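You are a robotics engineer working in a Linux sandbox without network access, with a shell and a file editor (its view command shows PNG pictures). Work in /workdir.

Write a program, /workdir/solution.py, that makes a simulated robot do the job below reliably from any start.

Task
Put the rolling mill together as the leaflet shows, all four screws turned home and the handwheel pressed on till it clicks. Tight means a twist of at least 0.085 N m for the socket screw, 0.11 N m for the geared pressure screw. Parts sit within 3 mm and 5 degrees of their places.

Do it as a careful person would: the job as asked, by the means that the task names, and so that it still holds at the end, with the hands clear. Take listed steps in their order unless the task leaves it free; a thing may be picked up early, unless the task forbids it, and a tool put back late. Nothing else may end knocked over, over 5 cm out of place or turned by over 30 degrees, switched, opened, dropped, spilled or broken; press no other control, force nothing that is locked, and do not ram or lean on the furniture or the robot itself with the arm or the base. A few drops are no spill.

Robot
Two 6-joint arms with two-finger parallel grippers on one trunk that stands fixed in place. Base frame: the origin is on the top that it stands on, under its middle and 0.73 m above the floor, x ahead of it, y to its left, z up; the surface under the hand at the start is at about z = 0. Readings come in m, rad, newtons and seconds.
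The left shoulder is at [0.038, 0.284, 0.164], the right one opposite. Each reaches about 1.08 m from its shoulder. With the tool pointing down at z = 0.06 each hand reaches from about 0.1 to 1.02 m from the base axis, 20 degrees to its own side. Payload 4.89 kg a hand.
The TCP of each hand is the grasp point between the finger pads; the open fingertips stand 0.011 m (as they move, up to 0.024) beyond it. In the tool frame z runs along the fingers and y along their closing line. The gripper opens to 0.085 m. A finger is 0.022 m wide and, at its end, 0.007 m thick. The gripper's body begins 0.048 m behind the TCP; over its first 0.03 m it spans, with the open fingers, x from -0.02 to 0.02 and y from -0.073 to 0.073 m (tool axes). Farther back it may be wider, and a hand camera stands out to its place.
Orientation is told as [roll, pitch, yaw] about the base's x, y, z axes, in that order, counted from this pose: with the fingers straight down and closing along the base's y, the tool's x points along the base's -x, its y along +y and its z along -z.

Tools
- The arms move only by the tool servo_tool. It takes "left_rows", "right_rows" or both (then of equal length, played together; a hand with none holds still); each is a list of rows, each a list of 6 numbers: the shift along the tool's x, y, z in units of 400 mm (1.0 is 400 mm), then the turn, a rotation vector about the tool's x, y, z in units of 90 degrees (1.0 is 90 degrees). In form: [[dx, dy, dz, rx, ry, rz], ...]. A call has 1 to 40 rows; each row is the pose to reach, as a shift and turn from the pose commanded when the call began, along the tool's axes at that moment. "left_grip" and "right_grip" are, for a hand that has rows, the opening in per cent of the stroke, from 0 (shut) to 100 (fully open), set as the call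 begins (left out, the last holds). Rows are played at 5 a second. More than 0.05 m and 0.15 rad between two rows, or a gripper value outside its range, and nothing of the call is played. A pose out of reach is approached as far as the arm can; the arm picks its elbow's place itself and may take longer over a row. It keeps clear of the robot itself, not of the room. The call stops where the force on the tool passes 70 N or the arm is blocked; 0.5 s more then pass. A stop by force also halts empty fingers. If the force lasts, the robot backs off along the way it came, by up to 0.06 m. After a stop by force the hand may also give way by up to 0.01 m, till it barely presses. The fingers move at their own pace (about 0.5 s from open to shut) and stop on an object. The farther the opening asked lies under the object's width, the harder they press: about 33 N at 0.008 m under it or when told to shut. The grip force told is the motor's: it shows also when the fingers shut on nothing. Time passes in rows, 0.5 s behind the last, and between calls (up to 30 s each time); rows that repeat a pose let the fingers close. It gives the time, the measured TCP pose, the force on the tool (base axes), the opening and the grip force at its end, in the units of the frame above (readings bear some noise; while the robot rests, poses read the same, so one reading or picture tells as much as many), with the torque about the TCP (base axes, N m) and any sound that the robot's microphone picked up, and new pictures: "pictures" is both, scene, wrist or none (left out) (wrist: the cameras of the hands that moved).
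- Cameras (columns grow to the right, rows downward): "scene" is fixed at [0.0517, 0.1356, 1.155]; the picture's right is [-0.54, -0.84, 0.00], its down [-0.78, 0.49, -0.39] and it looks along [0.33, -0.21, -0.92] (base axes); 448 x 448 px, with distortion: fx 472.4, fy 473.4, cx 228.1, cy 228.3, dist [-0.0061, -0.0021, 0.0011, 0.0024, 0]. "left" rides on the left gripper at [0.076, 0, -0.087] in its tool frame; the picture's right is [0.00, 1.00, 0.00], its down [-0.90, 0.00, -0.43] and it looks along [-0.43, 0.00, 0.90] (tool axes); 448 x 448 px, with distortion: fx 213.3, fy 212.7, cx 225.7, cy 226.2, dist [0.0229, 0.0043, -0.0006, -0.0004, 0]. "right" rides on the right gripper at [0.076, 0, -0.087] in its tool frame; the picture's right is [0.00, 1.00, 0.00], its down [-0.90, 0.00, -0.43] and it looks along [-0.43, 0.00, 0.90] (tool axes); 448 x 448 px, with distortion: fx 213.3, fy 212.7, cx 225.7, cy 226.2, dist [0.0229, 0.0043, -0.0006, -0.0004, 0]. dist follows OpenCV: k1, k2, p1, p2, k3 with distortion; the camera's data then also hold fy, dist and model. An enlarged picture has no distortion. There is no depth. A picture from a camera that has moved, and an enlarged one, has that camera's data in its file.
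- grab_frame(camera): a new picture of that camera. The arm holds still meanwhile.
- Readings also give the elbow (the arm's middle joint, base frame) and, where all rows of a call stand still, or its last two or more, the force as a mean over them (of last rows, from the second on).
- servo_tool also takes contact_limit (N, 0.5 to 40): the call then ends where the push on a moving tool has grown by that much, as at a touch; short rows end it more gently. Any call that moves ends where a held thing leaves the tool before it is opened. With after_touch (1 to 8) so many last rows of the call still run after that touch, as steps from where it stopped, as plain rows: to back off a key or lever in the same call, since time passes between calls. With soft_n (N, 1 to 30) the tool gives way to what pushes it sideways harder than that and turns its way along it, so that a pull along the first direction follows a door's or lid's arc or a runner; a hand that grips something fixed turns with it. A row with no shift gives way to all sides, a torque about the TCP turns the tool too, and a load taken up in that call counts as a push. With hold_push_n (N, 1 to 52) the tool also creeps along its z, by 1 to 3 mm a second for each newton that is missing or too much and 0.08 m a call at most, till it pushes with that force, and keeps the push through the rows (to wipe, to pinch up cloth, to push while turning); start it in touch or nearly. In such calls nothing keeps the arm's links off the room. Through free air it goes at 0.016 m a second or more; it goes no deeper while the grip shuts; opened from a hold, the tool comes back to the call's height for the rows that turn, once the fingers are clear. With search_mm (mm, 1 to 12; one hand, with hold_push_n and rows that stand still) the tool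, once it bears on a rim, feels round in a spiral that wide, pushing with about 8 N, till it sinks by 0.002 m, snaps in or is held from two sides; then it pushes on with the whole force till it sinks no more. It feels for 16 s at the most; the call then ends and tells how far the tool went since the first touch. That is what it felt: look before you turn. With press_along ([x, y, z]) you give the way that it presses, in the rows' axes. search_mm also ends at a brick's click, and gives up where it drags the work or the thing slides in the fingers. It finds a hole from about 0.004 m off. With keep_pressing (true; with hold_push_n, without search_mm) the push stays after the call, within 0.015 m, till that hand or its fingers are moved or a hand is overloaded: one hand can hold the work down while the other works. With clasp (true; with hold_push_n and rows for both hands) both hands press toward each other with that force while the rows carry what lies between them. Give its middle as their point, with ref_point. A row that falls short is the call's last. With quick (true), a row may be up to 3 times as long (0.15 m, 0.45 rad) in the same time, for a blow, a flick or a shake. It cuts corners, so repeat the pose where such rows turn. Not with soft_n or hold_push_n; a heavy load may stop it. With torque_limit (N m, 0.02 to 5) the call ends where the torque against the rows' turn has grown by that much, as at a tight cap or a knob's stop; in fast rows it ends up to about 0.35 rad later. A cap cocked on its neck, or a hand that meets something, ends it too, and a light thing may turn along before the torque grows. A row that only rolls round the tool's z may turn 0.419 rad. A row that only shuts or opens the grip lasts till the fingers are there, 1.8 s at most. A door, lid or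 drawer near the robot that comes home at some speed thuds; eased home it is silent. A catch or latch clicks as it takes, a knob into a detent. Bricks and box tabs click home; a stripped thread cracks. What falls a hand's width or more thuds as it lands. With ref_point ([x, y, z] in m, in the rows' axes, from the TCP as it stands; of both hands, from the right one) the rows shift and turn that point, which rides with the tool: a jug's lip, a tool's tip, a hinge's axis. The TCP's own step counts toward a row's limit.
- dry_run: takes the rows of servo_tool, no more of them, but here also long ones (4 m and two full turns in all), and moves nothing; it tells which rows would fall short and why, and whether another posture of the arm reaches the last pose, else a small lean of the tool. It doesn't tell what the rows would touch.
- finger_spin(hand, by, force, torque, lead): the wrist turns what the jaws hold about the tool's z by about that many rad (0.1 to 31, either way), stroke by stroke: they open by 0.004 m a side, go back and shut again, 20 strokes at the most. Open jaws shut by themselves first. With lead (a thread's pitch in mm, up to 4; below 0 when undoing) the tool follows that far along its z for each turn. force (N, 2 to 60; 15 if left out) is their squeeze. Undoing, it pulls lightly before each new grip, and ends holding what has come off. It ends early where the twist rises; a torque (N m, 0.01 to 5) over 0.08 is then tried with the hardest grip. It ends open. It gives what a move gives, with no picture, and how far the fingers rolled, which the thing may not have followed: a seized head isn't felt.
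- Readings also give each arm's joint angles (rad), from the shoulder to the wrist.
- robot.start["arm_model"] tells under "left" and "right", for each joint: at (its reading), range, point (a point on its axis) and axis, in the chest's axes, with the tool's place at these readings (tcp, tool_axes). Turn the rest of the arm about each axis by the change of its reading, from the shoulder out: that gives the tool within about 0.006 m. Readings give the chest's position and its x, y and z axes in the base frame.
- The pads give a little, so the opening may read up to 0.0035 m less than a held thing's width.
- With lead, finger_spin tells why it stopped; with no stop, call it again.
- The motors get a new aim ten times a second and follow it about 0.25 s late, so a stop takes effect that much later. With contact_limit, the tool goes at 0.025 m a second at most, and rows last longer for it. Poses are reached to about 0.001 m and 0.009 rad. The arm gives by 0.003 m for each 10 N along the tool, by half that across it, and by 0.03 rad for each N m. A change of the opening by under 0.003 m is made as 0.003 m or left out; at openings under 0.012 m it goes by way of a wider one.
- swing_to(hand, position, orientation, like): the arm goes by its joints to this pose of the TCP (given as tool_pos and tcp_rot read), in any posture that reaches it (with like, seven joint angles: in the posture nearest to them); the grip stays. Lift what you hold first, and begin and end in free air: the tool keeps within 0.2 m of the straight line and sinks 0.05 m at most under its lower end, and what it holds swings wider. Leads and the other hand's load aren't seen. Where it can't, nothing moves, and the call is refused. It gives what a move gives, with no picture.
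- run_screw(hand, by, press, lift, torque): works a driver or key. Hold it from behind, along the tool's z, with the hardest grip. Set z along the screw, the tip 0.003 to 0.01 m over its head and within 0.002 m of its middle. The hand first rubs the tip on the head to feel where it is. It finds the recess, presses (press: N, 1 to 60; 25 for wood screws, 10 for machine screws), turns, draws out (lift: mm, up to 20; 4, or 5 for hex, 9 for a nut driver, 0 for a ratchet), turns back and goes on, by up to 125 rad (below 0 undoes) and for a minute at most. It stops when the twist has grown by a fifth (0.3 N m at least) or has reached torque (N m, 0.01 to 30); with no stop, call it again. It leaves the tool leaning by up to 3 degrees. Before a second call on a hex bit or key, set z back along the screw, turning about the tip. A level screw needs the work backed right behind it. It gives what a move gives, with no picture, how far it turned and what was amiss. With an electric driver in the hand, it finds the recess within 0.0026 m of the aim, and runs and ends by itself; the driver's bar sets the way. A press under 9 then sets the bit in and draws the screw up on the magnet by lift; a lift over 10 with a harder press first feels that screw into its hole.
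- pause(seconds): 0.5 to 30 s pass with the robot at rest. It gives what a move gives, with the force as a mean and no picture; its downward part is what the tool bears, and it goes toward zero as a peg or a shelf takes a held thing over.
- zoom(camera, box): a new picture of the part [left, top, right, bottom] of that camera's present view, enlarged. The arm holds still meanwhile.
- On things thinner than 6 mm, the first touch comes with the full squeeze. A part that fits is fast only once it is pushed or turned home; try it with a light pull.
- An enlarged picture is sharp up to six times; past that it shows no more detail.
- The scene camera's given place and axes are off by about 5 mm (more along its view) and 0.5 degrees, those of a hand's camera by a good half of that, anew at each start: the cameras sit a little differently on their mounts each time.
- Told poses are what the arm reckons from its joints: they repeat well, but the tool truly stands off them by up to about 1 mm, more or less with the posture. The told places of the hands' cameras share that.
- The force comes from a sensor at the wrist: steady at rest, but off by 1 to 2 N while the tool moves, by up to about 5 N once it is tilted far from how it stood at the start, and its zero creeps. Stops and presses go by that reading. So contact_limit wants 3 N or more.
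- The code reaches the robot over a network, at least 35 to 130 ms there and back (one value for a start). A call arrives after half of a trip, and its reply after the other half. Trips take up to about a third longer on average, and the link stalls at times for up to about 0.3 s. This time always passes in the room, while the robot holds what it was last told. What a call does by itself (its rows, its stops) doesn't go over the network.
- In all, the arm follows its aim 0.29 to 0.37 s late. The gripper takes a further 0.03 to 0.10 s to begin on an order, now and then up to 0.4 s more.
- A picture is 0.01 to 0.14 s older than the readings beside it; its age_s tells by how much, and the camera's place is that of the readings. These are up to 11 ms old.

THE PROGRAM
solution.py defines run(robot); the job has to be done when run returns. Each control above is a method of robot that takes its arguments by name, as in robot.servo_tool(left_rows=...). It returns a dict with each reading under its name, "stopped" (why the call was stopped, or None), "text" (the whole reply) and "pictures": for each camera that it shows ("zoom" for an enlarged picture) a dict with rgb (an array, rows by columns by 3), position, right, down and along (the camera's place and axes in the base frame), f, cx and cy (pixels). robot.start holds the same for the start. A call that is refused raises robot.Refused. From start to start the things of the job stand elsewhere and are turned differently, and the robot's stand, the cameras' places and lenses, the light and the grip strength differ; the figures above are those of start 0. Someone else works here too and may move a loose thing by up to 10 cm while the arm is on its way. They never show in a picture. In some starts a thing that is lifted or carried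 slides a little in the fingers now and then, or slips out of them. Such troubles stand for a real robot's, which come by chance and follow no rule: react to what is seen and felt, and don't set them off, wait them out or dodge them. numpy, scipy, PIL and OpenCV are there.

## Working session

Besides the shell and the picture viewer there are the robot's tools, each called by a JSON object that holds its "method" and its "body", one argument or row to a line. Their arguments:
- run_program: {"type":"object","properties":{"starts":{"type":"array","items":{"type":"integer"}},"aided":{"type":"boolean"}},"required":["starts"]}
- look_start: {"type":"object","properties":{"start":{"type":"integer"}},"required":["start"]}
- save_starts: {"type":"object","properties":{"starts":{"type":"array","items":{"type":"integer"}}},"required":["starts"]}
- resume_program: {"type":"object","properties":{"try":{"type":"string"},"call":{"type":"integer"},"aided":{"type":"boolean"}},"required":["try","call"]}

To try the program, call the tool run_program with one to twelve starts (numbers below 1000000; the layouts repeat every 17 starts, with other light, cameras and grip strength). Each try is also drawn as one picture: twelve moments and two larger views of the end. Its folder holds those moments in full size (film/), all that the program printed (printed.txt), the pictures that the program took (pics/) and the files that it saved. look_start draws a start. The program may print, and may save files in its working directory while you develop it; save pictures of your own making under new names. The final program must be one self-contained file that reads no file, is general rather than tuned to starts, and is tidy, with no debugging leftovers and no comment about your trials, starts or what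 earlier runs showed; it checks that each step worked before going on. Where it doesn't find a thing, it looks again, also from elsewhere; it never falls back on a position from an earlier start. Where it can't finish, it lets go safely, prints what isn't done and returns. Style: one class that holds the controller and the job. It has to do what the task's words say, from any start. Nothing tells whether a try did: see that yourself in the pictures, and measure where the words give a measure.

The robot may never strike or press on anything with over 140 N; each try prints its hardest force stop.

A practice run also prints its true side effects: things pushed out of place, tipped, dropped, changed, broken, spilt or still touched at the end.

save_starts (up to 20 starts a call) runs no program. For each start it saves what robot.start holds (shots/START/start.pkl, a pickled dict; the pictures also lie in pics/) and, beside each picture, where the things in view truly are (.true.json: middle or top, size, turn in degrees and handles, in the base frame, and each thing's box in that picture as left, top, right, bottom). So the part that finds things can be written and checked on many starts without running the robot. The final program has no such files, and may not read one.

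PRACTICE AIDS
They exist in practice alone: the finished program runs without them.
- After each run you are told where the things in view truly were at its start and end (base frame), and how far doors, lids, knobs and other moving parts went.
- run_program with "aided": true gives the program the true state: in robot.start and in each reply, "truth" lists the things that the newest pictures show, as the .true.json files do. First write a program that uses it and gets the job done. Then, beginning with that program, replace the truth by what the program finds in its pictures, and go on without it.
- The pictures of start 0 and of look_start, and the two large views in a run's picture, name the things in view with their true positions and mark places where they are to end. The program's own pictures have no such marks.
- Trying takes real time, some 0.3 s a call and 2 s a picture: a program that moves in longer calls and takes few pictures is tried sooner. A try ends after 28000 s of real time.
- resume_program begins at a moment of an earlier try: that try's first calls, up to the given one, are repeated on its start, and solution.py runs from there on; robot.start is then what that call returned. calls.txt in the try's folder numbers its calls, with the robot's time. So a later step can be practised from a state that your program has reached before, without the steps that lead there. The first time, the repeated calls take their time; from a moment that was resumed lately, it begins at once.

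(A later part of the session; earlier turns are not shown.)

```bash
cd /workdir && cat src/30_parts.py
```

```text
# ---------------------------------------------------------------- the mill and what stands around it (mm)

X, Y, Z = np.eye(3)
SIDE_ON = turn("x", PI / 2)
ALONG_Y = turn("x", -PI / 2)


def at(x, y, z):
    return shift(x * MM, y * MM, z * MM)


def spins(axis, count):
    return [turn(axis, 2 * PI * k / count) for k in range(count)]


def grips(centre, across, toward, width, depths, leans, mounts=False, cost=0.0):
    """Grasps that close along across, the fingertips a depth past centre, leaned (degrees) about the closing line."""
    found = []
    for lean, (rank, depth), sign in itertools.product(leans, enumerate(depths), (1, -1)):
        z = apply(twist([0, 0, 0, *across * np.radians(lean)]), toward)
        pose = at(*centre + z * (depth - fingertip(width)))
        pose[:3, :3] = np.column_stack([cross(sign * across, z), sign * across, z])
        found.append(Record(pose=pose, width=width, mounts=mounts, cost=cost + 0.4 * rank + mounts * abs(lean) / 30))
    return found


def kind(name, solids, spacing=2.0, grasps=(), symmetries=(np.eye(4),), rests=(np.eye(4),), usual=1, axis=None, thread=None,
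         **more):
    bulk = body(solids, 6)
    low, high = bulk.points.min(0), bulk.points.max(0)
    rests = [shift(z=-apply(rest, np.vstack([edges_of(solids)[:, :3]]))[:, 2].min()) @ rest for rest in rests]
    grasps = sorted(grasps, key=lambda grasp: grasp.cost)
    largest = sorted(solids, key=lambda s: -np.ptp(s.a, axis=0).prod() * (s.z1 - s.z0))
    tones = list(dict.fromkeys(s.tone for s in largest if s.tone not in ("mixed", "air")))
    return Record(name=name, solids=solids, shape=model(solids, spacing), bulk=bulk, centre=(low + high) / 2,
                  radius=norm(bulk.points - (low + high) / 2, axis=1).max(), grasps=grasps, symmetries=symmetries,
                  rests=rests, usual=usual, axis=axis, thread=thread, tones=tones, **more)


ALL_ROUND = range(-180, 180, 15)
ON_SIX_SIDES = [np.eye(4), turn("y", PI / 2), turn("x", PI / 2), turn("y", PI)]


def slider(name, height, top, bottom, tone, hold, **more):
    """One of the flanged blocks that slide between the posts; its grooves run along y."""
    arc = circle(7.4, n=12)[:7]

    def outline(half):
        return [(-half, 0), *(arc[::-1] if bottom else []), (half, 0),
                (half, height), *(arc * [1, -1] + [0, height] if top else []), (-half, height)]

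    solids = [prism(outline(13), -9.6, 9.6, tone, SIDE_ON), prism(outline(17), 9.6, 15.5, tone, SIDE_ON),
              prism(outline(17), -15.5, -9.6, tone, SIDE_ON)]
    middle = Z * height / 2
    grasps = grips(Z * height, Y, -Z, 31, [hold], [0], True) + grips(middle, Y, -Z, 31, [4, 0, -4], ALL_ROUND)
    grasps += grips(middle + 10 * Y, X, -Z, 34, [4, 0, -4], ALL_ROUND, cost=1.0)
    flips = [np.eye(4)] + [at(0, 0, height) @ turn("x", PI)] * (top and bottom)
    return kind(name, solids, 1.5, grasps, [s @ f for s in spins("z", 2) for f in flips],
                ON_SIX_SIDES[:3 if top and bottom else 4], **more)


def roller(name, stub, **more):
    solids = [rod(18, -30, 30, "steel", ALONG_Y), rod(7, -66, 65, "steel", ALONG_Y),
              rod(19.5, 65, 77, "black", ALONG_Y)] + [rod(6, -87, -66, "steel", ALONG_Y)] * stub
    grasps = grips(0 * Z, X, -Z, 36, [10, 7], [0], True) + grips(0 * Z, X, -Z, 36, [7], [-45, -30, -15, 15, 30, 45])
    return kind(name, solids, 2.5, grasps, spins("y", 24), axis="y", **more)


def guard():
    solids = [prism([(27, -13), (27, 13), (-27, 13), (-27, -13), (-24.3, -13), (-24.3, 10.3), (24.3, 10.3),
                     (24.3, -13)], 0, 115.3, "red"), box(-27, 27, -13, 13, 115.3, 118, "red")]
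    grasps = grips(118 * Z, X, -Z, 54, [22], [0], True) + grips(104 * Z, X, -Z, 54, [6, 2], range(-105, 106, 15))
    rests = [np.eye(4), turn("x", PI / 2), turn("x", -PI / 2), turn("y", PI / 2)]
    return kind("guard", solids, 3.0, grasps, rests=rests, entry=113, free=126, drop=0)


def bridge():
    solids = [box(-16, 16, -38, 38, 0, 12, "blue"), rod(8, 12, 24, "steel"), rod(4, 24, 40, "steel")]
    for y in (-47, 47):
        holes = [circle(3.4, -25, y, 16), circle(4.2, 0, y, 16), circle(3.4, 25, y, 16)]
        solids.append(box(-36, 36, y - 9, y + 9, 0, 12, "blue", holes=holes))
    grasps = grips(6 * Z, X, -Z, 32, [4, 2], [0], True) + grips(6 * Z, X, -Z, 32, [-1, -3], [-45, -30, -15, 15, 30, 45])
    return kind("bridge", solids, 2.0, grasps, spins("z", 2), entry=9, free=9, drop=0)


def socket_screw():
    solids = [rod(3, 0, 20, "dark"), rod(5, 20, 26, "dark")]
    grasps = []
    for lean in (30, 45, 60, 75):
        slant = np.radians(lean)
        edge = np.array([np.cos(slant), 0, -np.sin(slant)])
        corner = 3.4 / (np.cos(slant) - 0.1 * np.sin(slant))
        grasps += grips(19.5 * Z + (11 - min(corner, 20)) * edge, Y, -Z, 10, [0], [lean], True)
    for along in (23, 16, 30):
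        grasps += grips(along * Z, Y, -X, 10, [3, 1.5], [-6, 10, -22], cost=abs(along - 23) / 14)
    for aside, (swivel, slant) in itertools.product(range(-10, 11, 2), [(0, -0.4), (0, 0.25)]
                                                    + [(s, -0.1) for s in np.radians(range(-30, 31, 10))]):
        x, y, z = (turn("y", slant) @ turn("x", swivel))[:3, :3].T
        if abs(aside + 13 * y[2]) < 11.5 and abs(aside - 13 * y[2]) < 12:
            grasps += grips(13 * Z + aside * y, z, -x, 27, [2.5], [0], cost=1 + abs(aside) / 10 + abs(swivel))
    return kind("socket screw", solids, 0.8, grasps, spins("z", 24), [turn("y", np.radians(-84.3))], 1, "z",
                entry=20, free=20, drop=8, thread=Record(pitch=1.0, width=10, tips=21.4, start=5.2, twist=0.14))


def geared_screw():
    solids = [rod(4, 0, 30, "steel"), prism(cog(20, 21.6, 24.6, 4, 2), 30, 40, "brass"), rod(8, 40, 42, "brass")]
    grasps = grips(35 * Z, Y, -Z, 45, [5], [0, -15, 15, -30, 30, -45, 45, -60, 60], True)
    return kind("geared screw", solids, 1.5, grasps, spins("z", 24), [np.eye(4), turn("y", np.radians(57))], 2, "z",
                entry=17, free=17, drop=0, thread=Record(pitch=1.25, width=45, tips=32, start=8.0, twist=0.3))


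def tee():
    solids = [prism(cog(20, 21.6, 24.6, 4, 2), 0, 10, "steel"), rod(8.5, 10, 42, "steel"),
              rod(3.5, -35, 35, "steel", at(0, 0, 35) @ ALONG_Y)]
    grasps = grips(30 * Z, X, -Z, 17, [10], [0, -15, 15, -30, 30], True) + grips(30 * Z, X, -Z, 17, [6], [-45, 45, -60, 60])
    for angle in np.radians([-50, -25, 25, 50]):
        across = np.array([np.cos(angle), np.sin(angle), 0])
        grasps += grips(5 * Z, across, -Z, 45, [3], [0], cost=1.0) + grips(5 * Z, across, -Z, 45, [-2], [-30, -15, 15, 30], cost=1.5)
    return kind("tee", solids, 1.5, grasps, spins("z", 2), entry=16, free=16, drop=0)


def wheel():
    solids = [prism(circle(47, n=48), -6, 6, "black", ALONG_Y, [circle(37, n=48)]),
              rod(12, -6, 14, "black", ALONG_Y, holes=[circle(6, n=16)])]
    grasps = grips(42 * Z, Y, -Z, 12, [10], [0, -30, 30, -45, 45, -60, 60, -75, 75], True)
    return kind("wheel", solids, 2.5, grasps, spins("y", 24), axis="y", entry=21, free=21, drop=4)


def frame():
    solids = [box(-55, 55, -70, 100, 0, 10, "blue"), box(-30, 30, -38.3, 38.3, 10, 33, "blue"),
              box(-33.3, 33.3, 85, 90, 10, 14, "blue")]
    for s in (-1, 1):
        solids += [box(-35.7, 35.7, s * 38.3, s * 55.7, 10, 47.5, "blue"), box(s * 28.3, s * 33.3, 55.7, 85, 10, 14, "blue"),
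                   box(s * 13.7, s * 35.7, s * 38.3, s * 55.7, 47.5, 127, "blue"), rod(3, 127, 135, "steel", x=s * 25, y=s * 47),
                   box(-s * 13.7, -s * 35.7, s * 38.3, s * 55.7, 47.5, 127, "blue", holes=[circle(3, -s * 25, s * 47, 16)])]
    return kind("frame", solids, 2.5)


def bridged_frame():
    lifted = [Record(**vars(s) | dict(pose=at(0, 0, 127) @ s.pose, back=s.back @ at(0, 0, -127))) for s in bridge().solids]
    return kind("bridged frame", frame().solids + lifted, 2.0)


def roller_rest():
    solids = [box(-66, 66, -99, 91, 0, 6, "wood")]
    for y in (-47, 47):
        solids += [box(-55, 55, y - 5, y + 5, 6, 24, "wood")]
        solids += [box(x - 4, x + 4, y - 5, y + 5, 24, 32, "wood") for x in (-48, -24, 24, 48)]
    return kind("rest", solids, 4.0)


def board():
    solids = [box(-232, 54, -186, 77, 0, 6, "wood"), box(-105, -83, -75.5, 49.5, 6, 27, "wood"),
              box(-218, -192, -168.5, -82.5, 6, 18, "wood"), box(-208, -168, 37, 43, 6, 13, "wood"),
              box(-208, -168, -23, -17, 6, 13, "wood"), box(-17, 13, -156, -126, 6, 47, "wood"),
              box(-30, 30, -13, -7, 6, 24, "wood"), box(-30, 30, 7, 13, 6, 24, "wood"),
              box(-10, 6, -169, -113, 108, 124, "yellow"), rod(3, 47, 108, "mixed", x=-2, y=-141)]
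    return kind("board", solids, 5.0)


def leaflet():
    sheet = kind("leaflet", [box(0, 4, -211, 211, 0, 303, "mixed", turn("y", 0.51))], 10.0)
    sheet.bulk = body([box(0, 130, -211, 211, 0, 303, "mixed", turn("y", 0.51))], 10)
    return sheet


def clutter(length, breadth):
    """Room to keep clear of around a thing that has no part in the job."""
    return kind("clutter", [box(-length / 2, length / 2, -breadth / 2, breadth / 2, 0, 32, "mixed"),
                            box(-length / 4, length / 4, -breadth / 4, breadth / 4, 32, 105, "air")], 20.0)


KINDS = {k.name: k for k in (
    slider("bearing", 18, True, False, "bronze", 10, entry=79.5, free=89, drop=20),
    slider("saddle", 37, True, True, "white", 12, entry=61.5, free=71, drop=0),
    slider("block", 18, False, True, "black", 8, entry=24.5, free=34, drop=14),
    roller("long roller", True, entry=18, free=91, drop=0), roller("short roller", False, entry=18, free=54, drop=0),
    guard(), bridge(), socket_screw(), geared_screw(), tee(), wheel(),
    frame(), bridged_frame(), roller_rest(), board(), leaflet())}

LEAFLET_ORDER = [
    ("bearing", at(0, 47, 47.5)), ("bearing", at(0, -47, 47.5)), ("long roller", at(0, 0, 65.5)),
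    ("saddle", at(0, 47, 65.5)), ("saddle", at(0, -47, 65.5)), ("short roller", at(0, 0, 102.5)),
    ("block", at(0, 47, 102.5)), ("block", at(0, -47, 102.5)), ("guard", at(0, 71, 10)), ("bridge", at(0, 0, 127)),
    ("socket screw", at(-25, 47, 119)), ("socket screw", at(25, -47, 119)),
    ("geared screw", at(0, 47, 122)), ("geared screw", at(0, -47, 122)),
    ("tee", at(0, 0, 151)), ("wheel", at(0, -80, 65.5))]

NEEDED = collections.Counter(name for name, _ in LEAFLET_ORDER)

TRUNK = body([rod(55, 0, 100, "black"), box(-45, 45, -100, 100, 100, 170, "black"), rod(35, 170, 900, "black")]
             + [rod(radius, 0, top, "black", x=60, y=y) for y in (-420, 420) for radius, top in ((77, 20), (64, 245))], 20)


def middle(thing):
    return apply(thing.pose, thing.kind.centre)


def levelled(part_kind, pose):
    """A round part's pose, turned about its axis so that one of the other axes lies level."""
    up = pose[2, :3]
    if part_kind.axis is None or abs(up["xyz".index(part_kind.axis)]) > 0.999:
        return pose
    return pose @ (turn("z", np.arctan2(up[1], up[0])) if part_kind.axis == "z" else turn("y", np.arctan2(up[0], up[2])))


def phases(part_kind):
    """Turns that are worth trying when a gear's teeth are to be laid on a picture."""
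    return [turn("z", k * PI / 30) for k in range(3)] if part_kind.name in ("geared screw", "tee") else [np.eye(4)]


def settled(part_kind, pose, table):
    """The pose laid exactly flat on the table or the board, if it nearly is so; else None."""
    for rest, symmetry in itertools.product(part_kind.rests, part_kind.symmetries):
        now = levelled(part_kind, pose) @ symmetry
        lean = cross(now[:3, :3] @ rest[2, :3], Z)
        if norm(lean) < 0.045 and now[2, :3] @ rest[2, :3] > 0:
            pivot = shift(*apply(pose, part_kind.centre))
            flat = pivot @ twist([0, 0, 0, *lean]) @ inv(pivot)
            height = (flat @ now)[2, 3] - rest[2, 3] - table
            for support in (0.0, 6 * MM):
                if abs(height - support) < 3 * MM:
                    return shift(z=support - height) @ flat @ pose
    return None
```

```bash
cd /workdir && cat src/35_finding.py src/40_posing.py
```

```text
# ---------------------------------------------------------------- finding things in a picture

def lens(pic):
    """The matrix that takes directions in the base frame to the picture's pixels."""
    return np.array([[pic.f, 0, pic.centre[0]], [0, pic.f, pic.centre[1]], [0, 0, 1]]) @ pic.pose[:3, :3].T


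def on_plane(pic, xy, height):
    """Where the rays through these pixels meet a level plane."""
    xy, eye = np.asarray(xy, float), pic.pose[:3, 3]
    rays = np.concatenate([xy, np.ones_like(xy[..., :1])], -1) @ inv(lens(pic)).T
    return eye + rays * (height - eye[2]) / np.minimum(rays[..., 2:], -0.2)


def from_above(tiles):
    """One picture that looks straight down, put together from enlarged ones taken from the same place."""
    eye = tiles[0].pose[:3, 3]
    corners = np.vstack([on_plane(t, [(0, 0), (448, 0), (0, 448), (448, 448)], 0.0) for t in tiles]) - eye
    pixel = eye[2] / 650
    low, high = (v.clip(-eye[2], eye[2]) / pixel for v in (corners.min(0), corners.max(0)))
    size = (int(high[0] - low[0]), int(high[1] - low[1]))
    raw = dict(position=eye, right=X, down=-Y, along=-Z, f=650.0, cx=-low[0], cy=high[1], rgb=np.zeros((*size[::-1], 3), np.uint8))
    blank, free = picture(raw), np.zeros(size[::-1], np.uint8)
    for tile in tiles:
        warp = lens(blank) @ inv(lens(tile))
        clear = 1 - silhouette(tile.own, tile)
        inside = cv2.warpPerspective(cv2.copyMakeBorder(clear[1:-1, 1:-1], 1, 1, 1, 1, cv2.BORDER_CONSTANT), warp, size,
                                     flags=cv2.INTER_NEAREST)
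        rgb, both = cv2.warpPerspective(tile.rgb, warp, size).astype(np.float32), (inside & free) > 0
        if both.sum() > 200:
            rgb *= np.median((raw["rgb"][both] + 1.0) / (rgb[both] + 1.0))
        raw["rgb"][inside > 0] = rgb[inside > 0].clip(0, 255)
        free |= inside
    pic = picture(raw)
    pic.camera = tiles[0].told
    pic.hand, pic.own, pic.free = tiles[0].hand, [], cv2.erode(free, np.ones((5, 5), np.uint8)) > 0
    return pic


def paint(mask, solid, pose, pic, corner=(0, 0), scale=1.0, value=1):
    """Fills the part of the mask that the solid covers."""
    def pixels(outline, z):
        points = apply(pose @ solid.pose, np.c_[outline, np.full(len(outline), z)])
        return np.round((project(pic, points) - corner) * scale * 8).clip(-1e6, 1e6).astype(np.int32)

    ends = [[pixels(loop, z) for loop in solid.loops] for z in (solid.z0, solid.z1)]
    if len(solid.loops) > 1 and np.ptp(solid.loops[1]) > 0.02:
        for loops in ends:
            cv2.fillPoly(mask, loops, value, shift=3)
        for a, b in zip(*ends):
            for side in np.stack([a, np.roll(a, 1, 0), np.roll(b, 1, 0), b], 1):
                cv2.fillConvexPoly(mask, side, value, shift=3)
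    else:
        cv2.fillConvexPoly(mask, cv2.convexHull(np.vstack([ends[0][0], ends[1][0]])), value, shift=3)


def silhouette(placed, pic):
    """The pixels that these pairs of solids and their pose cover."""
    mask = np.zeros(pic.rgb.shape[:2], np.uint8)
    for solids, pose in placed:
        for solid in solids:
            paint(mask, solid, pose, pic)
    return mask


# Ranges of greenness, warmth and brightness, each counted from the table's.
TONES = {"table": (-0.055, 0.06, -0.2, 0.28, -1.2, 0.9), "wood": (-0.19, -0.03, 0.49, 0.95, -1.0, 0.8),
         "white": (-0.2, -0.065, -0.15, 0.32, -0.1, 2.0), "steel": (-0.2, -0.065, -0.17, 0.4, -0.8, 2.0),
         "black": (-0.26, -0.05, -0.2, 0.4, -3.0, -0.12), "blue": (-0.19, 0.0, -1.0, -0.19, -1.3, 0.9),
         "brass": (0.02, 0.3, 0.25, 1.6, -1.0, 2.0), "bronze": (-0.03, 0.17, 0.6, 2.0, -1.3, 1.2),
         "red": (-1.0, -0.24, 0.4, 2.0, -2.2, 0.6), "yellow": (0.05, 0.5, 0.6, 2.0, -0.6, 1.5),
         "glaring brass": (-0.07, 0.3, 0.08, 1.6, 0.6, 2.0)}
CELL, PLAN_CORNER, PLAN_SIZE = 0.003, np.array([-0.06, -1.2]), (320, 720)
MISTAKEN_FOR = {"wood": {"wood"}, "blue": {"blue"}, "red": {"red"}, "dark": set(TONES) - {"wood"} | {"dark"},
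                **dict.fromkeys(("white", "steel", "black"), {"white", "steel", "black", "dark"}),
                **dict.fromkeys(("brass", "bronze", "yellow"), {"brass", "bronze", "yellow"})}


def shades(pic, blur=1.0):
    red, green, blue = np.moveaxis(np.log(cv2.GaussianBlur(pic.rgb.astype(np.float32), (0, 0), blur) + 10), 2, 0)
    return np.dstack([green - (red + blue) / 2, red - blue, green])


def table_shade(pics):
    values = np.vstack([shades(pic)[pic.free][::7] for pic in pics])
    return np.median(values[(abs(values[:, 0] - 0.13) < 0.07) & (abs(values[:, 1]) < 0.35)], axis=0)


def sort_tones(pic, table, blur=1.0):
    """Notes how much each pixel looks like each material."""
    values, pic.looks = shades(pic, blur) - table, {}
    for tone, ranges in TONES.items():
        low, high = np.float32(ranges[::2]), np.float32(ranges[1::2])
        inside = np.minimum(values - low, high - values) / np.float32([0.03, 0.1, 0.25])
        pic.looks[tone] = (np.minimum(np.minimum(inside[..., 0], inside[..., 1]), inside[..., 2]) + 0.5).clip(0, 1)
    pic.looks["table"][pic.rgb[..., 1] > 235] = 0
    pic.looks["brass"] = np.maximum(pic.looks["brass"], pic.looks["glaring brass"])
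    darker = cv2.morphologyEx(values[..., 2], cv2.MORPH_BLACKHAT, cv2.getStructuringElement(cv2.MORPH_ELLIPSE, (21, 21)))
    pic.looks["dark"] = ((darker - 0.15) / 0.35).clip(0, 1) * (1 - np.maximum(pic.looks["table"], pic.looks["wood"]) * 0.7)


def cell_to_pixel(pic, height=0.0):
    """The matrix that takes the cells of the table's plan, at this height, to the picture's pixels."""
    return lens(pic) @ np.column_stack([CELL * X, CELL * Y, np.r_[PLAN_CORNER, height] - pic.pose[:3, 3]])


def on_plan(pics, layer):
    """A plan of the table with the most that any picture's layer shows in each cell."""
    return np.max([cv2.warpPerspective(np.float32(layer(pic) * pic.free), cell_to_pixel(pic), PLAN_SIZE,
                                       flags=cv2.INTER_LINEAR | cv2.WARP_INVERSE_MAP) for pic in pics], axis=0)


def table_outline(bare):
    """Corners of the table top, from the plan of where it lies bare."""
    solid = cv2.morphologyEx(np.uint8(bare > 0.5), cv2.MORPH_OPEN, np.ones((3, 3), np.uint8))
    _, labels, stats, _ = cv2.connectedComponentsWithStats(solid)
    large = 1 + np.flatnonzero(stats[1:, cv2.CC_STAT_AREA] > 0.1 * stats[1:, cv2.CC_STAT_AREA].max())
    cells = np.argwhere(np.isin(labels, large))[:, ::-1]
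    return PLAN_CORNER + CELL * cv2.boxPoints(cv2.minAreaRect(np.float32(cells)))


def leaflet_places(paper):
    """Poses of the leaflets, from a plan that is 1 where paper may lie and -1 where it doesn't."""
    half, rim = round(0.207 / CELL), 6
    stencil = np.full((2 * (half + rim), 3 * rim), -1.0, np.float32)
    stencil[rim:-rim, rim:] = 0.5
    score = cv2.matchTemplate(np.float32(paper), stencil / np.abs(stencil).sum(), cv2.TM_CCORR)
    places = []
    while score.max() > 0.6:
        row, column = np.unravel_index(score.argmax(), score.shape)
        score[max(row - 2 * half, 0):row + 2 * half] = 0
        places.append(shift(*PLAN_CORNER + CELL * (np.array([column, row + half]) + rim - 0.5)))
    return places


def clutter_places(unexplained):
    """Poses and sizes (mm) of the large patches on a plan of what covers the table."""
    patches = cv2.morphologyEx(np.uint8(unexplained > 0.5), cv2.MORPH_CLOSE, np.ones((3, 3), np.uint8))
    patches = cv2.morphologyEx(patches, cv2.MORPH_OPEN, cv2.getStructuringElement(cv2.MORPH_ELLIPSE, (23, 23)))
    boxes = [cv2.minAreaRect(c) for c in cv2.findContours(patches, cv2.RETR_EXTERNAL, cv2.CHAIN_APPROX_SIMPLE)[0]]
    return [(shift(*PLAN_CORNER + CELL * np.array(centre)) @ turn("z", np.radians(angle)), np.add(size, 2) * CELL / MM)
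            for centre, size, angle in boxes]


def emptiness(pics, point):
    """How much the pictures show only table or wood at this point."""
    seen = [sample(np.float32(np.dstack([np.maximum(pic.looks["table"], pic.looks["wood"]) * pic.free, pic.free])),
                   project(pic, [point]))[0] for pic in pics]
    return np.sum(seen, 0)[0] / (np.sum(seen, 0)[1] + 0.01)


def weigh_evidence(part_kind, pic, known):
    """Notes for each of the kind's materials 1 where it shows, -1 where it doesn't, 0 where that can't be told."""
    layers = []
    for tone in part_kind.tones:
        taken = silhouette([([s for s in t.kind.solids if s.tone in MISTAKEN_FOR[tone] | {"mixed"}], t.pose)
                            for t in known], pic)
        taken = cv2.dilate(taken, np.ones((5, 5), np.uint8)) > 0
        layers.append(np.where(taken, -0.5, 2 * pic.looks[tone] * pic.region - 1) * pic.free)
    pic.scale = min(1.0, (18 + 100 * part_kind.radius) * pic.pose[2, 3] / (part_kind.radius * pic.f))
    pic.layers = cv2.resize(np.float32(np.dstack(layers)), None, fx=pic.scale, fy=pic.scale, interpolation=cv2.INTER_AREA)


def stencil_match(part_kind, pose, pic, slack):
    """Slides the kind's outline over the evidence by up to slack pixels; the best match and the pose there."""
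    centre, scale = apply(pose, part_kind.centre), pic.scale
    middle_xy = project(pic, centre)
    xy = project(pic, apply(pose, part_kind.bulk.points[::3])) * scale
    corner = np.floor(xy.min(0)).astype(int) - 6
    size = np.ceil(xy.max(0)).astype(int) + 7 - corner
    if size.max() > 400:
        return -1.0, pose
    labels = np.zeros(size[::-1], np.uint8)
    for solid in sorted(part_kind.solids, key=lambda s: apply(pose @ s.pose, [0, 0, (s.z0 + s.z1) / 2])[2]):
        if solid.tone in part_kind.tones:
            paint(labels, solid, pose, pic, corner / scale, scale, 1 + part_kind.tones.index(solid.tone))
    layers = []
    for k in range(1, 1 + len(part_kind.tones)):
        inside = labels == k
        ring = (cv2.dilate(np.uint8(inside), np.ones((7, 7), np.uint8)) > 0) & (labels == 0)
        layers.append((inside / max(inside.sum(), 1) - ring / max(ring.sum(), 1)) * np.sqrt(inside.sum()))
    stencil = np.float32(np.dstack(layers) / np.abs(layers).sum())
    window = cv2.warpAffine(pic.layers, np.float32([[1, 0, slack - corner[0]], [0, 1, slack - corner[1]]]),
                            tuple(int(v) for v in size + 2 * slack), flags=cv2.INTER_NEAREST)
    _, best, _, where = cv2.minMaxLoc(cv2.matchTemplate(window, stencil, cv2.TM_CCORR))
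    return best, shift(*on_plane(pic, middle_xy + (np.array(where) - slack) / scale, centre[2]) - centre) @ pose


def sightings(part_kind, pic, support, rests):
    """Poses at which the picture may show a thing of this kind, each with how well its outline matches."""
    main, found = np.atleast_3d(pic.layers)[..., 0].clip(0), []
    reach = part_kind.radius * pic.f / pic.pose[2, 3] * pic.scale
    mass = cv2.GaussianBlur(main, (0, 0), 0.3 * reach) - 0.8 * cv2.GaussianBlur(main, (0, 0), 0.9 * reach)
    for _ in range(10):
        _, most, _, peak = cv2.minMaxLoc(mass)
        if most < 0.09:
            break
        cv2.circle(mass, peak, int(0.9 * reach), 0, -1)
        options = []
        for rest in rests:
            centre = apply(rest, part_kind.centre)
            height = support(on_plane(pic, np.array(peak) / pic.scale, centre[2]))
            place = on_plane(pic, np.array(peak) / pic.scale, centre[2] + height)
            for yaw in np.arange(0, 2 * PI / rest_symmetry(part_kind, rest) - 0.01, PI / 12):
                pose = shift(*place) @ turn("z", yaw) @ shift(*-centre) @ rest
                options.append(stencil_match(part_kind, pose, pic, int(0.6 * reach)))
        for score, pose in sorted(options, key=lambda o: -o[0])[:6]:
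            if score > 0.2:
                pivot = shift(*apply(pose, part_kind.centre))
                found.append(max((stencil_match(part_kind, pivot @ turn("z", a) @ inv(pivot) @ pose, pic, 4)
                                  for a in (-0.09, 0, 0.09)), key=lambda o: o[0]))
    return found


def difference(part_kind, a, b):
    """How far two poses of a thing differ, its symmetries aside."""
    centred = shift(*part_kind.centre)
    return min(apart(a @ centred, b @ symmetry @ centred) for symmetry in part_kind.symmetries)


def rest_symmetry(part_kind, rest):
    """How many times the resting thing looks the same in one turn about the vertical."""
    return sum((rest @ s @ inv(rest))[2, 2] > 0.999 for s in part_kind.symmetries)


# ---------------------------------------------------------------- telling how a thing lies

OUTLINE, MARGIN = 20, 28


def spread_turns(count):
    """Turns that are spread evenly over all there are."""
    k = np.arange(count) + 0.5
    a, b, r, s = 2 * PI * k / np.sqrt(2), 2 * PI * k / 1.53375117, np.sqrt(k / count), np.sqrt(1 - k / count)
    return Rotation.from_quat(np.c_[r * np.sin(a), r * np.cos(a), s * np.sin(b), s * np.cos(b)]).as_matrix()


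TURNS = spread_turns(4000)
SIDES = spread_turns(300)[:, 2]


def any_turns(part_kind):
    """All the ways that a thing can be turned, its symmetries aside."""
    return TURNS[np.einsum("nij,sji->ns", TURNS, np.array(part_kind.symmetries)[:, :3, :3]).argmax(1) == 0]


def resting_poses(part_kind, rest):
    return [turn("z", yaw) @ rest for yaw in np.arange(0, 2 * PI / rest_symmetry(part_kind, rest) - 0.01, PI / 12)]


def lattice(part_kind, centre, halves):
    """Places in a box, close enough together to look for this kind at each."""
    step = part_kind.radius / 10
    ticks = [np.arange(-int(half / step), int(half / step) + 1) * step for half in halves]
    return centre + np.stack(np.meshgrid(*ticks), -1).reshape(-1, 3)


@functools.cache
def sketch(name, side):
    """Some of a kind's edge points that show from this side, their edges' directions, and points within it."""
    part_kind = KINDS[name]
    shape, normal = part_kind.shape, part_kind.shape.n1 + part_kind.shape.n2
    f1, f2 = shape.n1 @ SIDES[side] > 0, shape.n2 @ SIDES[side] > 0
    seen = np.flatnonzero(np.where(shape.sharp, f1 | f2, f1 != f2))
    seen = seen[~hidden(shape.solids, (shape.points + 0.06 * MM * normal)[seen], part_kind.centre + SIDES[side])]
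    length = np.cumsum(shape.size[seen] * norm(np.cross(shape.along[seen], SIDES[side]), axis=1))
    seen = seen[np.searchsorted(length, (np.arange(72) + 0.5) / 72 * length[-1])]
    inward = -normal[seen] / norm(normal[seen], axis=1)[:, None] * 0.1 * part_kind.radius
    points = shape.points[seen] - part_kind.centre
    return np.vstack([points, (points + inward)[::2]]), shape.along[seen]


def clues(part_kind, pic, centre, shade, known):
    """Notes, at a scale that suits the kind, where unexplained edges run each of eight ways and where its material shows."""
    pic.scale = min(1.0, OUTLINE * norm(pic.pose[:3, 3] - centre) / (part_kind.radius * pic.f))
    small = Record(rgb=cv2.resize(pic.rgb, None, fx=pic.scale, fy=pic.scale, interpolation=cv2.INTER_AREA))
    tones = cv2.resize(pic.tones, small.rgb.shape[1::-1], interpolation=cv2.INTER_AREA)
    right, down = (cv2.Sobel(tones, cv2.CV_32F, *order, scale=1 / 8) for order in ((1, 0), (0, 1)))
    slopes = np.array([norm(down * np.cos(a) - right * np.sin(a), axis=2) for a in np.arange(8) * PI / 8], np.float32)
    edges = (slopes - np.roll(slopes, 4, 0)).clip(0) ** 2
    edges /= edges + 0.03 ** 2
    explained = np.zeros_like(edges)
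    for thing in known:
        shape, seen = thing.kind.shape, showing(thing.kind.shape, thing.pose, pic)
        a, b = (project(pic, apply(thing.pose, shape.points[seen] + s * MM * shape.along[seen])) * pic.scale for s in (-1.3, 1.3))
        for start, end, way in zip(np.int32(a), np.int32(b), bearing(b - a)):
            for k in (way - 1, way, way + 1):
                cv2.line(explained[k % 8], start.tolist(), end.tolist(), 0.85, 3)
    edges = np.array([cv2.GaussianBlur(cv2.dilate(e, np.ones((3, 3))), (0, 0), 0.8) for e in edges * (1 - explained)])
    edges -= 0.6 * cv2.GaussianBlur(edges.mean(0), (0, 0), 4)
    sort_tones(small, shade, 0.5)
    material = np.max([small.looks[tone] for tone in part_kind.tones], axis=0)
    taken = silhouette([([s for s in t.kind.solids if s.tone in MISTAKEN_FOR[part_kind.tones[0]]], t.pose) for t in known], pic)
    free = (1 - silhouette(pic.own, pic)) * (True if pic.free is None else pic.free)
    taken, free = (cv2.resize(np.float32(mask), small.rgb.shape[1::-1]) for mask in (taken, free))
    pic.clues = np.vstack([edges, [(material - 0.4) * (1 - 0.7 * taken)]]) * free


def bearing(along):
    """Which of eight ways lines in a picture run."""
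    return np.round(np.arctan2(along[:, 1], along[:, 0]) * 8 / PI).astype(int) % 8


def likely_poses(part_kind, pics, turns, places):
    """For each turn and each patch of places, how well the thing fits the pictures' clues at best, and its pose there."""
    found, patches = [], ((places - places.min(0)) // 0.07) @ [1, 50, 2500]
    for patch in np.unique(patches):
        spots, views = places[patches == patch], []
        for pic in pics:
            xy = np.int32(project(pic, spots) * pic.scale)
            corner, size = xy.min(0), np.ptp(xy, axis=0) + 1
            move = np.float32([[1, 0, MARGIN - corner[0]], [0, 1, MARGIN - corner[1]]])
            window = np.array([cv2.warpAffine(layer, move, (size + 2 * MARGIN).tolist()) for layer in pic.clues])
            views.append((np.lib.stride_tricks.sliding_window_view(window, size[::-1], (1, 2)), (xy - corner) @ [1, size[0]],
                          (project(pic, spots.mean(0) + MM * np.eye(3)) - project(pic, spots.mean(0))) * pic.scale / MM,
                          pic.pose[:3, 3] - spots.mean(0)))
        for rotation in turns:
            scores = 0.0
            for windows, index, slope, eye in views:
                points, along = sketch(part_kind.name, np.argmax(SIDES @ (eye @ rotation)))
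                x, y = np.int32(points @ rotation.T @ slope + MARGIN + 0.5).clip(0, 2 * MARGIN).T
                layers = np.r_[bearing(along @ rotation.T @ slope), np.full(len(points) - len(along), 8)]
                scores = scores + windows[layers, y, x].mean(0).ravel()[index]
            pose = shift(*spots[scores.argmax()] - rotation @ part_kind.centre)
            pose[:3, :3] = rotation
            found.append((scores.max() / len(pics), pose))
    return found


def best_apart(part_kind, scored, count, least_apart):
    """The best few of the scored poses that differ from one another."""
    kept = []
    for score, pose in sorted(scored, key=lambda s: -s[0])[:30 * count]:
        if len(kept) < count and all(difference(part_kind, pose, other) > least_apart for _, other in kept):
            kept.append((score, pose))
    return kept


def sharpened(part_kind, pics, pose):
    """A likely pose made more exact by trying small turns and shifts of it."""
    for step in (0.12, 0.08, 0.04):
        turns = [twist([0, 0, 0, *axis * step])[:3, :3] @ pose[:3, :3] for axis in (0 * X, X, -X, Y, -Y, Z, -Z)]
        places = lattice(part_kind, apply(pose, part_kind.centre), [0.11 * part_kind.radius] * 3)
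        score, pose = max(likely_poses(part_kind, pics, turns, places), key=lambda s: s[0])
    return score, pose
```

```bash
cd /workdir && cat src/50_control.py src/60_look.py src/65_survey.py
```

```text
# ---------------------------------------------------------------- the controller and the job

OTHER = dict(zip(HANDS, reversed(HANDS)))
PARKING = {hand: [upright(x, y * side, 0.45) for x, y in ((0.38, 0.6), (0.22, 0.8), (-0.05, 0.78))]
           for hand, side in zip(HANDS, (1, -1))}
PARKED = {hand: [limbs(hand, joints(hand, place)) for place in PARKING[hand]] for hand in HANDS}
OVERVIEWS = ([(0.5, -0.62), (0.28, -0.85), (0.33, -0.38), (0.25, -0.08), (0.5, -0.15), (0.5, 0.2), (0.3, 0.22)],
             [(0.42, 0.35), (0.25, 0.05), (0.55, 0.05), (0.4, -0.25), (0.55, -0.38), (0.3, -0.62), (0.48, -0.85)])
STAND_OFF = 0.1


class RollingMill:
    """Finds the parts of the rolling mill and puts it together. A step that goes wrong raises RuntimeError."""

    def __init__(self, robot):
        self.robot = robot
        self.readings = dict(robot.start)
        self.cameras = {}
        for hand in HANDS:
            pic = picture(robot.start["pictures"][hand])
            self.cameras[hand] = Record(mount=inv(self.tool(hand)) @ pic.told, f=pic.f, centre=pic.centre,
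                                        error=np.eye(4), frame=None)
        self.aims = {hand: self.tool(hand) for hand in HANDS}
        self.things = []
        self.frame = self.bare = self.outline = None
        self.table, self.wall = 0.0, np.inf
        self.held = None
        self.barred = {hand: [] for hand in HANDS}

    # ------------------------------------------------------------ moving

    def call(self, control, **arguments):
        reply = getattr(self.robot, control)(**arguments)
        self.readings.update(reply)
        return reply

    def tool(self, hand):
        pose = shift(*self.readings[hand + "_tool_pos"])
        pose[:3, :3] = Rotation.from_euler("xyz", self.readings[hand + "_tcp_rot"]).as_matrix()
        return pose @ DOWN

    def angles(self, hand):
        return np.delete(self.readings[hand + "_joint angles"], 2)

    def width(self, hand):
        return self.readings[hand + "_width"] / MM

    def rows(self, hand, poses):
        back, rows = inv(self.aims[hand]), [np.zeros(6)]
        for pose in poses:
            row = untwist(back @ pose)
            other_way = row[3:] * (1 - 2 * PI / max(norm(row[3:]), 1e-9))
            row[3:] = min(row[3:], other_way, key=lambda r: norm(r - rows[-1][3:]) + 9 * (norm(row[3:]) < 1e-6) * norm(r))
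            rows.append(row)
        return {hand + "_rows": (np.array(rows[1:]) / ROW_UNITS).tolist()}

    def play(self, hand, poses, **options):
        """Goes through the poses; tells whether it got through without a stop."""
        for first in range(0, len(poses), 18):
            batch = poses[first:first + 18]
            stopped = self.call("servo_tool", **self.rows(hand, batch), **options)["stopped"]
            aim, tool = batch[-1], self.tool(hand)
            if stopped:
                aim = min(spaced([self.aims[hand]] + batch, 0.0005, 0.005), key=lambda p: apart(p, tool))
            # The arm reaches its aim only to within its resolution, which is not worth correcting for.
            error = untwist(inv(aim) @ tool)
            self.aims[hand] = aim @ twist(error - 0.75 * error.clip(-RESOLUTION, RESOLUTION))
            self.check_hold(hand)
            if stopped or ("hold_push_n" not in options and (norm(error[:3]) > 0.005 or norm(error[3:]) > 0.02)):
                return False
        return True

    def check_hold(self, hand):
        if self.held and self.held.hand == hand:
            self.held.part.pose = self.tool(hand) @ self.held.grip
            if self.width(hand) < self.held.width - 5:
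                part, self.held = self.held.part, None
                part.state = "lost"
                raise RuntimeError(f"the {part.kind.name} slipped out")

    def fingers(self, hand, width):
        self.call("servo_tool", **{hand + "_rows": [[0.0] * 6], hand + "_grip": float(np.clip(width / 0.85, 0, 100))})

    def glide(self, hand, goal, limit=None, stride=0.02):
        """A straight move, which ends at a push of limit newtons; tells whether it got there."""
        options = {"contact_limit": limit} if limit else {}
        return self.play(hand, spaced([self.aims[hand], goal], stride, 0.12), **options)

    def scenery(self, *left_out):
        left_out += (self.held.part,) if self.held else ()
        return gather([(TRUNK, np.eye(4))] + [(t.kind.bulk, t.pose) for t in self.things
                                              if t.state != "lost" and not any(t is o for o in left_out)])

    def clearance(self, world, hand, tool, width, load=(), enough=0.03, other_arm=None):
        """How far the arm, the gripper and its load keep from the things around; below zero if out of reach."""
        q = joints(hand, tool, 0.04)
        if q is None:
            return -1.0
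        balls = limbs(hand, q)
        spine = balls.spine
        arm = min(distances(world, spine).min(), spine[:, 2].min(), self.wall - spine[:, 0].max()) - ARM_RADIUS
        arm = min(arm, max(between(balls, other) for other in other_arm or PARKED[OTHER[hand]]) - 0.025)
        hand_alone = apply(tool, gripper(round(width)).points)
        if hand_alone[:, 2].min() < self.table - MM:
            return -1.0
        moving = gather([(gripper(round(width)), tool)] + [(bulk, tool @ grip) for bulk, grip in load])
        return min(arm, self.wall - moving.points[:, 0].max(), gap(moving, world, enough))

    def shortfall(self, hand, path):
        """Why the arm itself could not follow the path, or None."""
        poses = spaced([self.aims[hand]] + path, 0.1, 0.35)
        return self.robot.dry_run(**self.rows(hand, poses[:40])).get(f"{hand} hand would fall short")

    def route(self, hand, goal, then=()):
        """Legs of a way to the goal over everything on the table, or None."""
        start, world, width = self.aims[hand], self.scenery(), self.width(hand)
        load = [(self.held.part.kind.bulk, self.held.grip)] if self.held and self.held.hand == hand else []
        outline = gather([(gripper(round(width)), np.eye(4))] + load).points
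        other_arm = limbs(OTHER[hand], self.angles(OTHER[hand]))

        def room(pose):
            return self.clearance(world, hand, pose, width, load, other_arm=[other_arm])

        def raised(pose, height):
            return shift(z=max(0.0, height - apply(pose, outline)[:, 2].min())) @ pose

        def clear(leg, most):
            need = max(min(most, room(leg[0]), room(leg[-1])) - 2 * MM, min(room(start), 0.0) - MM)
            return all(room(pose) > need for pose in spaced(leg, 0.02, 0.2))

        hub = upright(0.45, 0.3 * MIRROR[hand][1, 1], 0.42)
        heights = ([0.0] * int(apart(start, goal) < 0.15) + [0.14, 0.21]) * bool(self.things) + [0.29]
        for between, height in itertools.product(([], [hub]), heights if room(goal) > 0 else []):
            stops = [raised(start, height), *between, raised(goal, height)]
            across = [sweep(hand, a, b) for a, b in zip(stops, stops[1:])]
            if not all(across) or (0 < height < 0.29 and min(map(room, stops)) < 0.012):
                continue
            up, down = [start, stops[0]], [stops[-1], goal]
            if clear(up, 0.006) and clear(down, 0.006) and all(clear(leg, 0.02) for leg in across):
                legs = [leg for leg in [up, *across, down] if apart(leg[0], leg[-1]) > 1e-5] or [[start, goal]]
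                trouble = self.shortfall(hand, [pose for leg in legs for pose in leg] + list(then))
                if not trouble:
                    return legs
                if "no clear posture" in trouble:
                    break
        return None

    def travel(self, hand, goal, then=()):
        """Takes the hand to the goal through free air, if there is a way, and the poses in then can follow."""
        if not any(goal is place for place in PARKING[hand]):
            self.make_way(hand, [goal, *then])
        for _ in range(3):
            legs = self.route(hand, goal, then)
            if legs is None:
                return False
            if self.play(hand, [p for leg in legs for p in spaced(leg, 0.044, 0.13) + [leg[-1]]][:-1]):
                return True
            if self.readings["stopped"]:
                raise RuntimeError(f"the {hand} arm was stopped on its way")
        return apart(self.tool(hand), goal) < 0.015

    def make_way(self, hand, poses):
        """Parks the other arm where it leaves this one room for the poses."""
        other = OTHER[hand]
        needed = [limbs(hand, q) for q in [self.angles(hand)] + [joints(hand, pose) for pose in poses] if q is not None]
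        merits = [min([between(balls, parked) for balls in needed] + [0.06]) - 0.01 * apart(self.tool(other), place)
                  for place, parked in zip(PARKING[other], PARKED[other])]
        place = PARKING[other][np.argmax(merits)]
        if apart(self.tool(other), place) > 0.03 and not self.travel(other, place):
            self.travel(hand, PARKING[hand][0])
            self.travel(other, place)
    # ------------------------------------------------------------ looking

    def enlarge(self, hand, column, row, half):
        camera = self.cameras[hand]
        half = int(np.clip(half, 37, 224))
        column, row = (int(np.clip(v, half, 448 - half)) for v in (column, row))
        reply = self.robot.zoom(camera=hand, box=[column - half, row - half, column + half, row + half])
        pic = picture(reply["pictures"]["zoom"])
        pic.hand, pic.pose = hand, pic.told @ camera.error
        pic.own = [(jaws(self.width(hand), 2.0), self.tool(hand))]
        return pic

    def snap(self, hand, centre, radius):
        """An enlarged picture of what lies within radius of a point."""
        camera = self.cameras[hand]
        x, y, z = apply(inv(self.tool(hand) @ camera.mount), centre)
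        return self.enlarge(hand, *camera.centre + camera.f * np.array([x, y]) / z, camera.f * radius / z)

    def portrait(self, hand, thing, spare=0.012):
        return self.snap(hand, middle(thing), thing.kind.radius + spare)

    def cover(self, thing, pics):
        """Notes in each picture what may stand in front of the thing."""
        for pic in pics:
            eye, ray = pic.pose[:3, 3], middle(thing) - pic.pose[:3, 3]
            pic.covers = list(pic.own)
            for other in self.things:
                nearest = eye + ray * np.clip((middle(other) - eye) @ ray / (ray @ ray), 0, 1)
                if other is not thing and other.state != "lost" \
                        and norm(middle(other) - nearest) < other.kind.radius + thing.kind.radius:
                    pic.covers.append((other.kind.solids, other.pose))

    def match(self, thing, pics, sigma, reaches=(12, 6, 3), axes=np.eye(3), starts=(np.eye(4),)):
        """The thing's pose that fits the pictures best, and how well it does."""
        self.cover(thing, pics)
        poses = [fit(thing.kind.shape, thing.pose @ start, pics, sigma, reaches, axes) for start in starts]
        scores = [agreement(thing.kind.shape, pose, pics) for pose in poses]
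        return poses[int(np.argmax(scores))], max(scores)

    def set_frame(self, pose):
        self.frame.pose, self.table = pose, pose[2, 3]
        for thing in self.things:
            if thing.state == "mounted":
                thing.pose = pose @ thing.seat

    def calibrate(self, hand):
        """Finds how the hand's camera sits on its mount from views all round the frame."""
        camera, shape, pics = self.cameras[hand], self.frame.kind.shape, []
        views = [viewpoint(middle(self.frame), 0.28, yaw, tilt)
                 for yaw, tilt in ((-1.6, 0.6), (0.0, 0.1), (0.0, 0.6), (1.6, 0.6), (2.6, 0.2), (-2.6, 0.5))]
        for view in sorted((v for v in views if joints(hand, v) is not None), key=lambda v: joints(hand, v)[5]):
            if self.travel(hand, view):
                pics.append(self.portrait(hand, self.frame, 0.0))
        start, x, before = self.frame.pose, np.zeros(12), self.table
        sigma = np.array([0.005, 0.005, 0.002, 0.003, 0.003, 0.03] + [0.003] * 3 + [0.006] * 3)
        for reach in (20, 12, 6, 3, 3) * bool(pics):
            self.cover(self.frame, pics)
            marks = list(filter(None, (edge_marks(shape, self.frame.pose, pic, reach) for pic in pics)))
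            x = solve(marks, lambda v: [project(m.pic, apply(start @ twist(v[:6]), shape.points[m.seen]),
                                                m.pic.told @ twist(v[6:])) for m in marks],
                      sigma, np.geomspace(reach / 1.7, max(reach / 4, 0.9), 6), x)
            self.set_frame(start @ twist(x[:6]))
            for pic in pics:
                pic.pose = pic.told @ twist(x[6:])
        camera.error, camera.frame = twist(x[6:]), self.frame.pose
        for thing in self.things:
            if thing.source and thing.source.hand == hand and thing is not self.frame:
                pic, point = thing.source, middle(thing)
                truly = Record(f=pic.f, centre=pic.centre, pose=pic.camera @ camera.error @ inv(pic.camera) @ pic.pose)
                seen_at = on_plane(truly, project(pic, point), point[2] + self.table - before)
                thing.pose, thing.source = shift(*seen_at - point) @ thing.pose, None
        return pics

    def aim(self, hand):
        """Measures how the held part sits in the fingers and where the frame stands, both from here."""
        part, tool = self.held.part, self.tool(hand)
        pic = self.portrait(hand, part, 0.006)
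        part.pose, score = self.match(part, [pic], [0.003, 0.001, 0.002, 0.005, 0.06, 0.005], (24, 12, 6, 3),
                                      tool[:3, :3])
        self.held.grip = inv(tool) @ part.pose
        self.set_frame(self.cameras[hand].frame)
        pic = self.snap(hand, apply(self.frame.pose, [0, 0, 0.1]), 0.085)
        self.set_frame(self.match(self.frame, [pic], [0.002, 0.002, 0.001, 0, 0, 0.003], (8, 4, 3))[0])
        return score

    # ------------------------------------------------------------ finding things

    def overview(self, x, y):
        """A picture of the table from high above this point, or None if the hand can't get there."""
        hand = HANDS[int(y < 0)]
        if not self.travel(hand, upright(x, y, 0.45)):
            return None
        if self.width(hand) < 80:
            self.fingers(hand, 85)
        tiles = [self.enlarge(hand, column, row, 70) for row in (70, 194) for column in (90, 224, 358)]
        for tile, arm in itertools.product(tiles, HANDS):
            tile.own += upper_arm(arm, self.tool(arm))
        return from_above(tiles)

    def add(self, part_kind, pose, state, source=None):
        self.things.append(Record(kind=part_kind, pose=pose, state=state, source=source))
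        return self.things[-1]

    def named(self, name, *states):
        return [t for t in self.things if t.kind.name == name and (not states or t.state in states)]

    def support(self, point):
        """The height of what a loose part lies on at this point."""
        for thing in self.named("board") + self.named("rest"):
            if within(thing.kind.solids[0], apply(inv(thing.pose), [point])[:, :2]):
                return self.table + 6 * MM
        return self.table

    def prepare(self, pics):
        """Sorts the overviews' pixels by material and notes which can show something that stands on the table."""
        shade = table_shade(pics)
        for pic in pics:
            sort_tones(pic, shade)
        if not self.things:
            self.bare = on_plan(pics, lambda pic: pic.looks["table"])
            self.outline = table_outline(self.bare)
            self.wall = np.sort(self.outline[:, 0])[2] - 0.01
        for pic in pics:
            above_table = silhouette([([prism(self.outline / MM, 0, 60, "air")], np.eye(4))], pic)
            pic.region = cv2.dilate(above_table, np.ones((25, 25), np.uint8))

    def find(self, part_kind, pics, count, rests, support, hints=()):
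        """Where the pictures show things of this kind that aren't known yet, the surest first."""
        for pic in pics:
            weigh_evidence(part_kind, pic, [t for t in self.things if t.state != "lost"])
        hints = [(1.0, pose, min(pics, key=lambda p: norm(p.pose[:3, 3] - pose[:3, 3]))) for pose in hints]
        hints += [(score, pose, pic) for pic in pics for score, pose in sightings(part_kind, pic, support, rests)]
        tried, rated, found = [], [], []
        for _, pose, source in sorted(hints, key=lambda hint: -hint[0]):
            if len(tried) < 8 * count and all(difference(part_kind, pose, other) > 0.025 for other in tried):
                tried.append(pose)
                rated.append(self.rate(Record(kind=part_kind, pose=pose, source=source), pics))
        for thing in sorted(rated, key=lambda t: -t.score):
            if all(norm(middle(thing) - middle(other)) > 0.7 * part_kind.radius for other in found):
                found.append(thing)
        return found

    def rate(self, thing, pics):
        """Fits a sighted thing to its picture and scores how well the nearest pictures bear it out."""
        def shows(pic):
            column, row = project(pic, middle(thing)).astype(int)
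            return 0 <= row < len(pic.free) and 0 <= column < len(pic.free[0]) and pic.free[row, column] \
                and not any(hidden(solids, apply(inv(pose), [middle(thing)]), apply(inv(pose), pic.pose[:3, 3]))[0]
                            for solids, pose in pic.covers)

        self.cover(thing, pics)
        views = sorted((p for p in pics if p is thing.source or shows(p)), key=lambda p: norm(p.pose[:3, 3] - middle(thing)))
        shape, scores = thing.kind.shape, []
        thing.pose = fit(shape, thing.pose, [thing.source], [0.003, 0.003, 0, 0, 0, 0.1], (5, 3))
        for pic in views[:3]:
            outline, there = stencil_match(thing.kind, thing.pose, pic, 2 + int(8 * pic.scale))
            there = fit(shape, there, [pic], [0.002, 0.002, 0, 0, 0, 0.02], (4, 3))
            scores += [outline, agreement(shape, there, [pic])]
        thing.score = np.sum(scores) / (len(scores) + 0.5)
        return thing

    def enter(self, name, pics, count, least, state="loose", support=None, hints=()):
        """Adds those things of a kind to the known ones that the pictures show surely enough."""
        part_kind = KINDS[name]
        found = self.find(part_kind, pics, count, part_kind.rests[:part_kind.usual], support or self.support, hints)
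        return [self.add(part_kind, t.pose, state, t.source) for t in found[:count] if t.score > least]

    def take_stock(self, pics, least):
        """Finds the table, the things on it and the parts of the mill in the overviews."""
        self.things = []
        self.prepare(pics)
        no_paper = np.maximum(self.bare, on_plan(pics, lambda pic: pic.looks["wood"]))
        for pose in leaflet_places(on_plan(pics, lambda pic: 1) * (1 - 2 * no_paper)):
            sheet = self.add(KINDS["leaflet"], pose, "fixed")
            sheet.pose = self.match(sheet, pics, [0.005, 0.005, 0, 0, 0, 0.03], (8, 4))[0]
        for name in ("frame", "board", "rest"):
            self.enter(name, pics, 1, least - 0.08, "fixed")
        rollers = self.enter("short roller", pics, 2, least, support=lambda point: self.table + 13 * MM)
        if len(rollers) == 2:
            min(rollers, key=lambda t: emptiness(pics, apply(t.pose, -77 * MM * Y))).kind = KINDS["long roller"]
        for name in ("bridge", "guard"):
            self.enter(name, pics, 1, least)
        self.note_clutter(pics)
        in_holder = [board.pose @ at(0, 0, 53) @ s for board in self.named("board") for s in spins("z", 2)]
        self.enter("wheel", pics, 1, least - 0.12, hints=in_holder)
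        for name in ("geared screw", "bearing", "saddle", "tee", "block", "socket screw"):
            self.enter(name, pics, NEEDED[name], least)

    def note_clutter(self, pics):
        known = [(t.kind.solids, t.pose) for t in self.things]
        in_view = on_plan(pics, lambda pic: 1 - silhouette(known, pic))
        on_table = cv2.fillConvexPoly(np.zeros_like(in_view), np.int32((self.outline - PLAN_CORNER) / CELL), 1.0)
        for pose, size in clutter_places(in_view * on_table * (1 - self.bare)):
            if distances(self.scenery(), pose[None, :3, 3]).min() > 0.05:
                self.add(clutter(*size), pose, "fixed")

    def survey(self):
        """Looks the table over, and once more from other places if something is missing."""
        pics = []
        for places, least in zip(OVERVIEWS, (0.41, 0.3)):
            pics += filter(None, (self.overview(x, y) for x, y in places))
            self.take_stock(pics, least)
            if self.named("frame") and self.named("board") and all(len(self.named(n)) == c for n, c in NEEDED.items()):
                break
        if not self.named("frame"):
            raise RuntimeError("the mill's frame is not to be seen")
        self.frame = self.named("frame")[0]

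    def search(self, part):
        """Looks for a part that is no longer where it was: near there first, then all over the table."""
        x, y = np.clip(middle(part)[0] + 0.04, 0.27, 0.5), middle(part)[1]
        pics, part.state = [], "lost"
        for places, least in zip(([(x, y - 0.1), (x, y + 0.1)], *OVERVIEWS), (0.45, 0.4, 0.3)):
            pics += filter(None, (self.overview(*place) for place in places))
            if pics:
                self.prepare(pics)
                found = self.find(part.kind, pics, 2, part.kind.rests, self.support, [part.pose])
                if found and found[0].score > least - 0.12 * (part.kind.name == "wheel"):
                    part.pose, part.source, part.state = found[0].pose, found[0].source, "loose"
                    return
        raise RuntimeError(f"the {part.kind.name} is not to be found")
```

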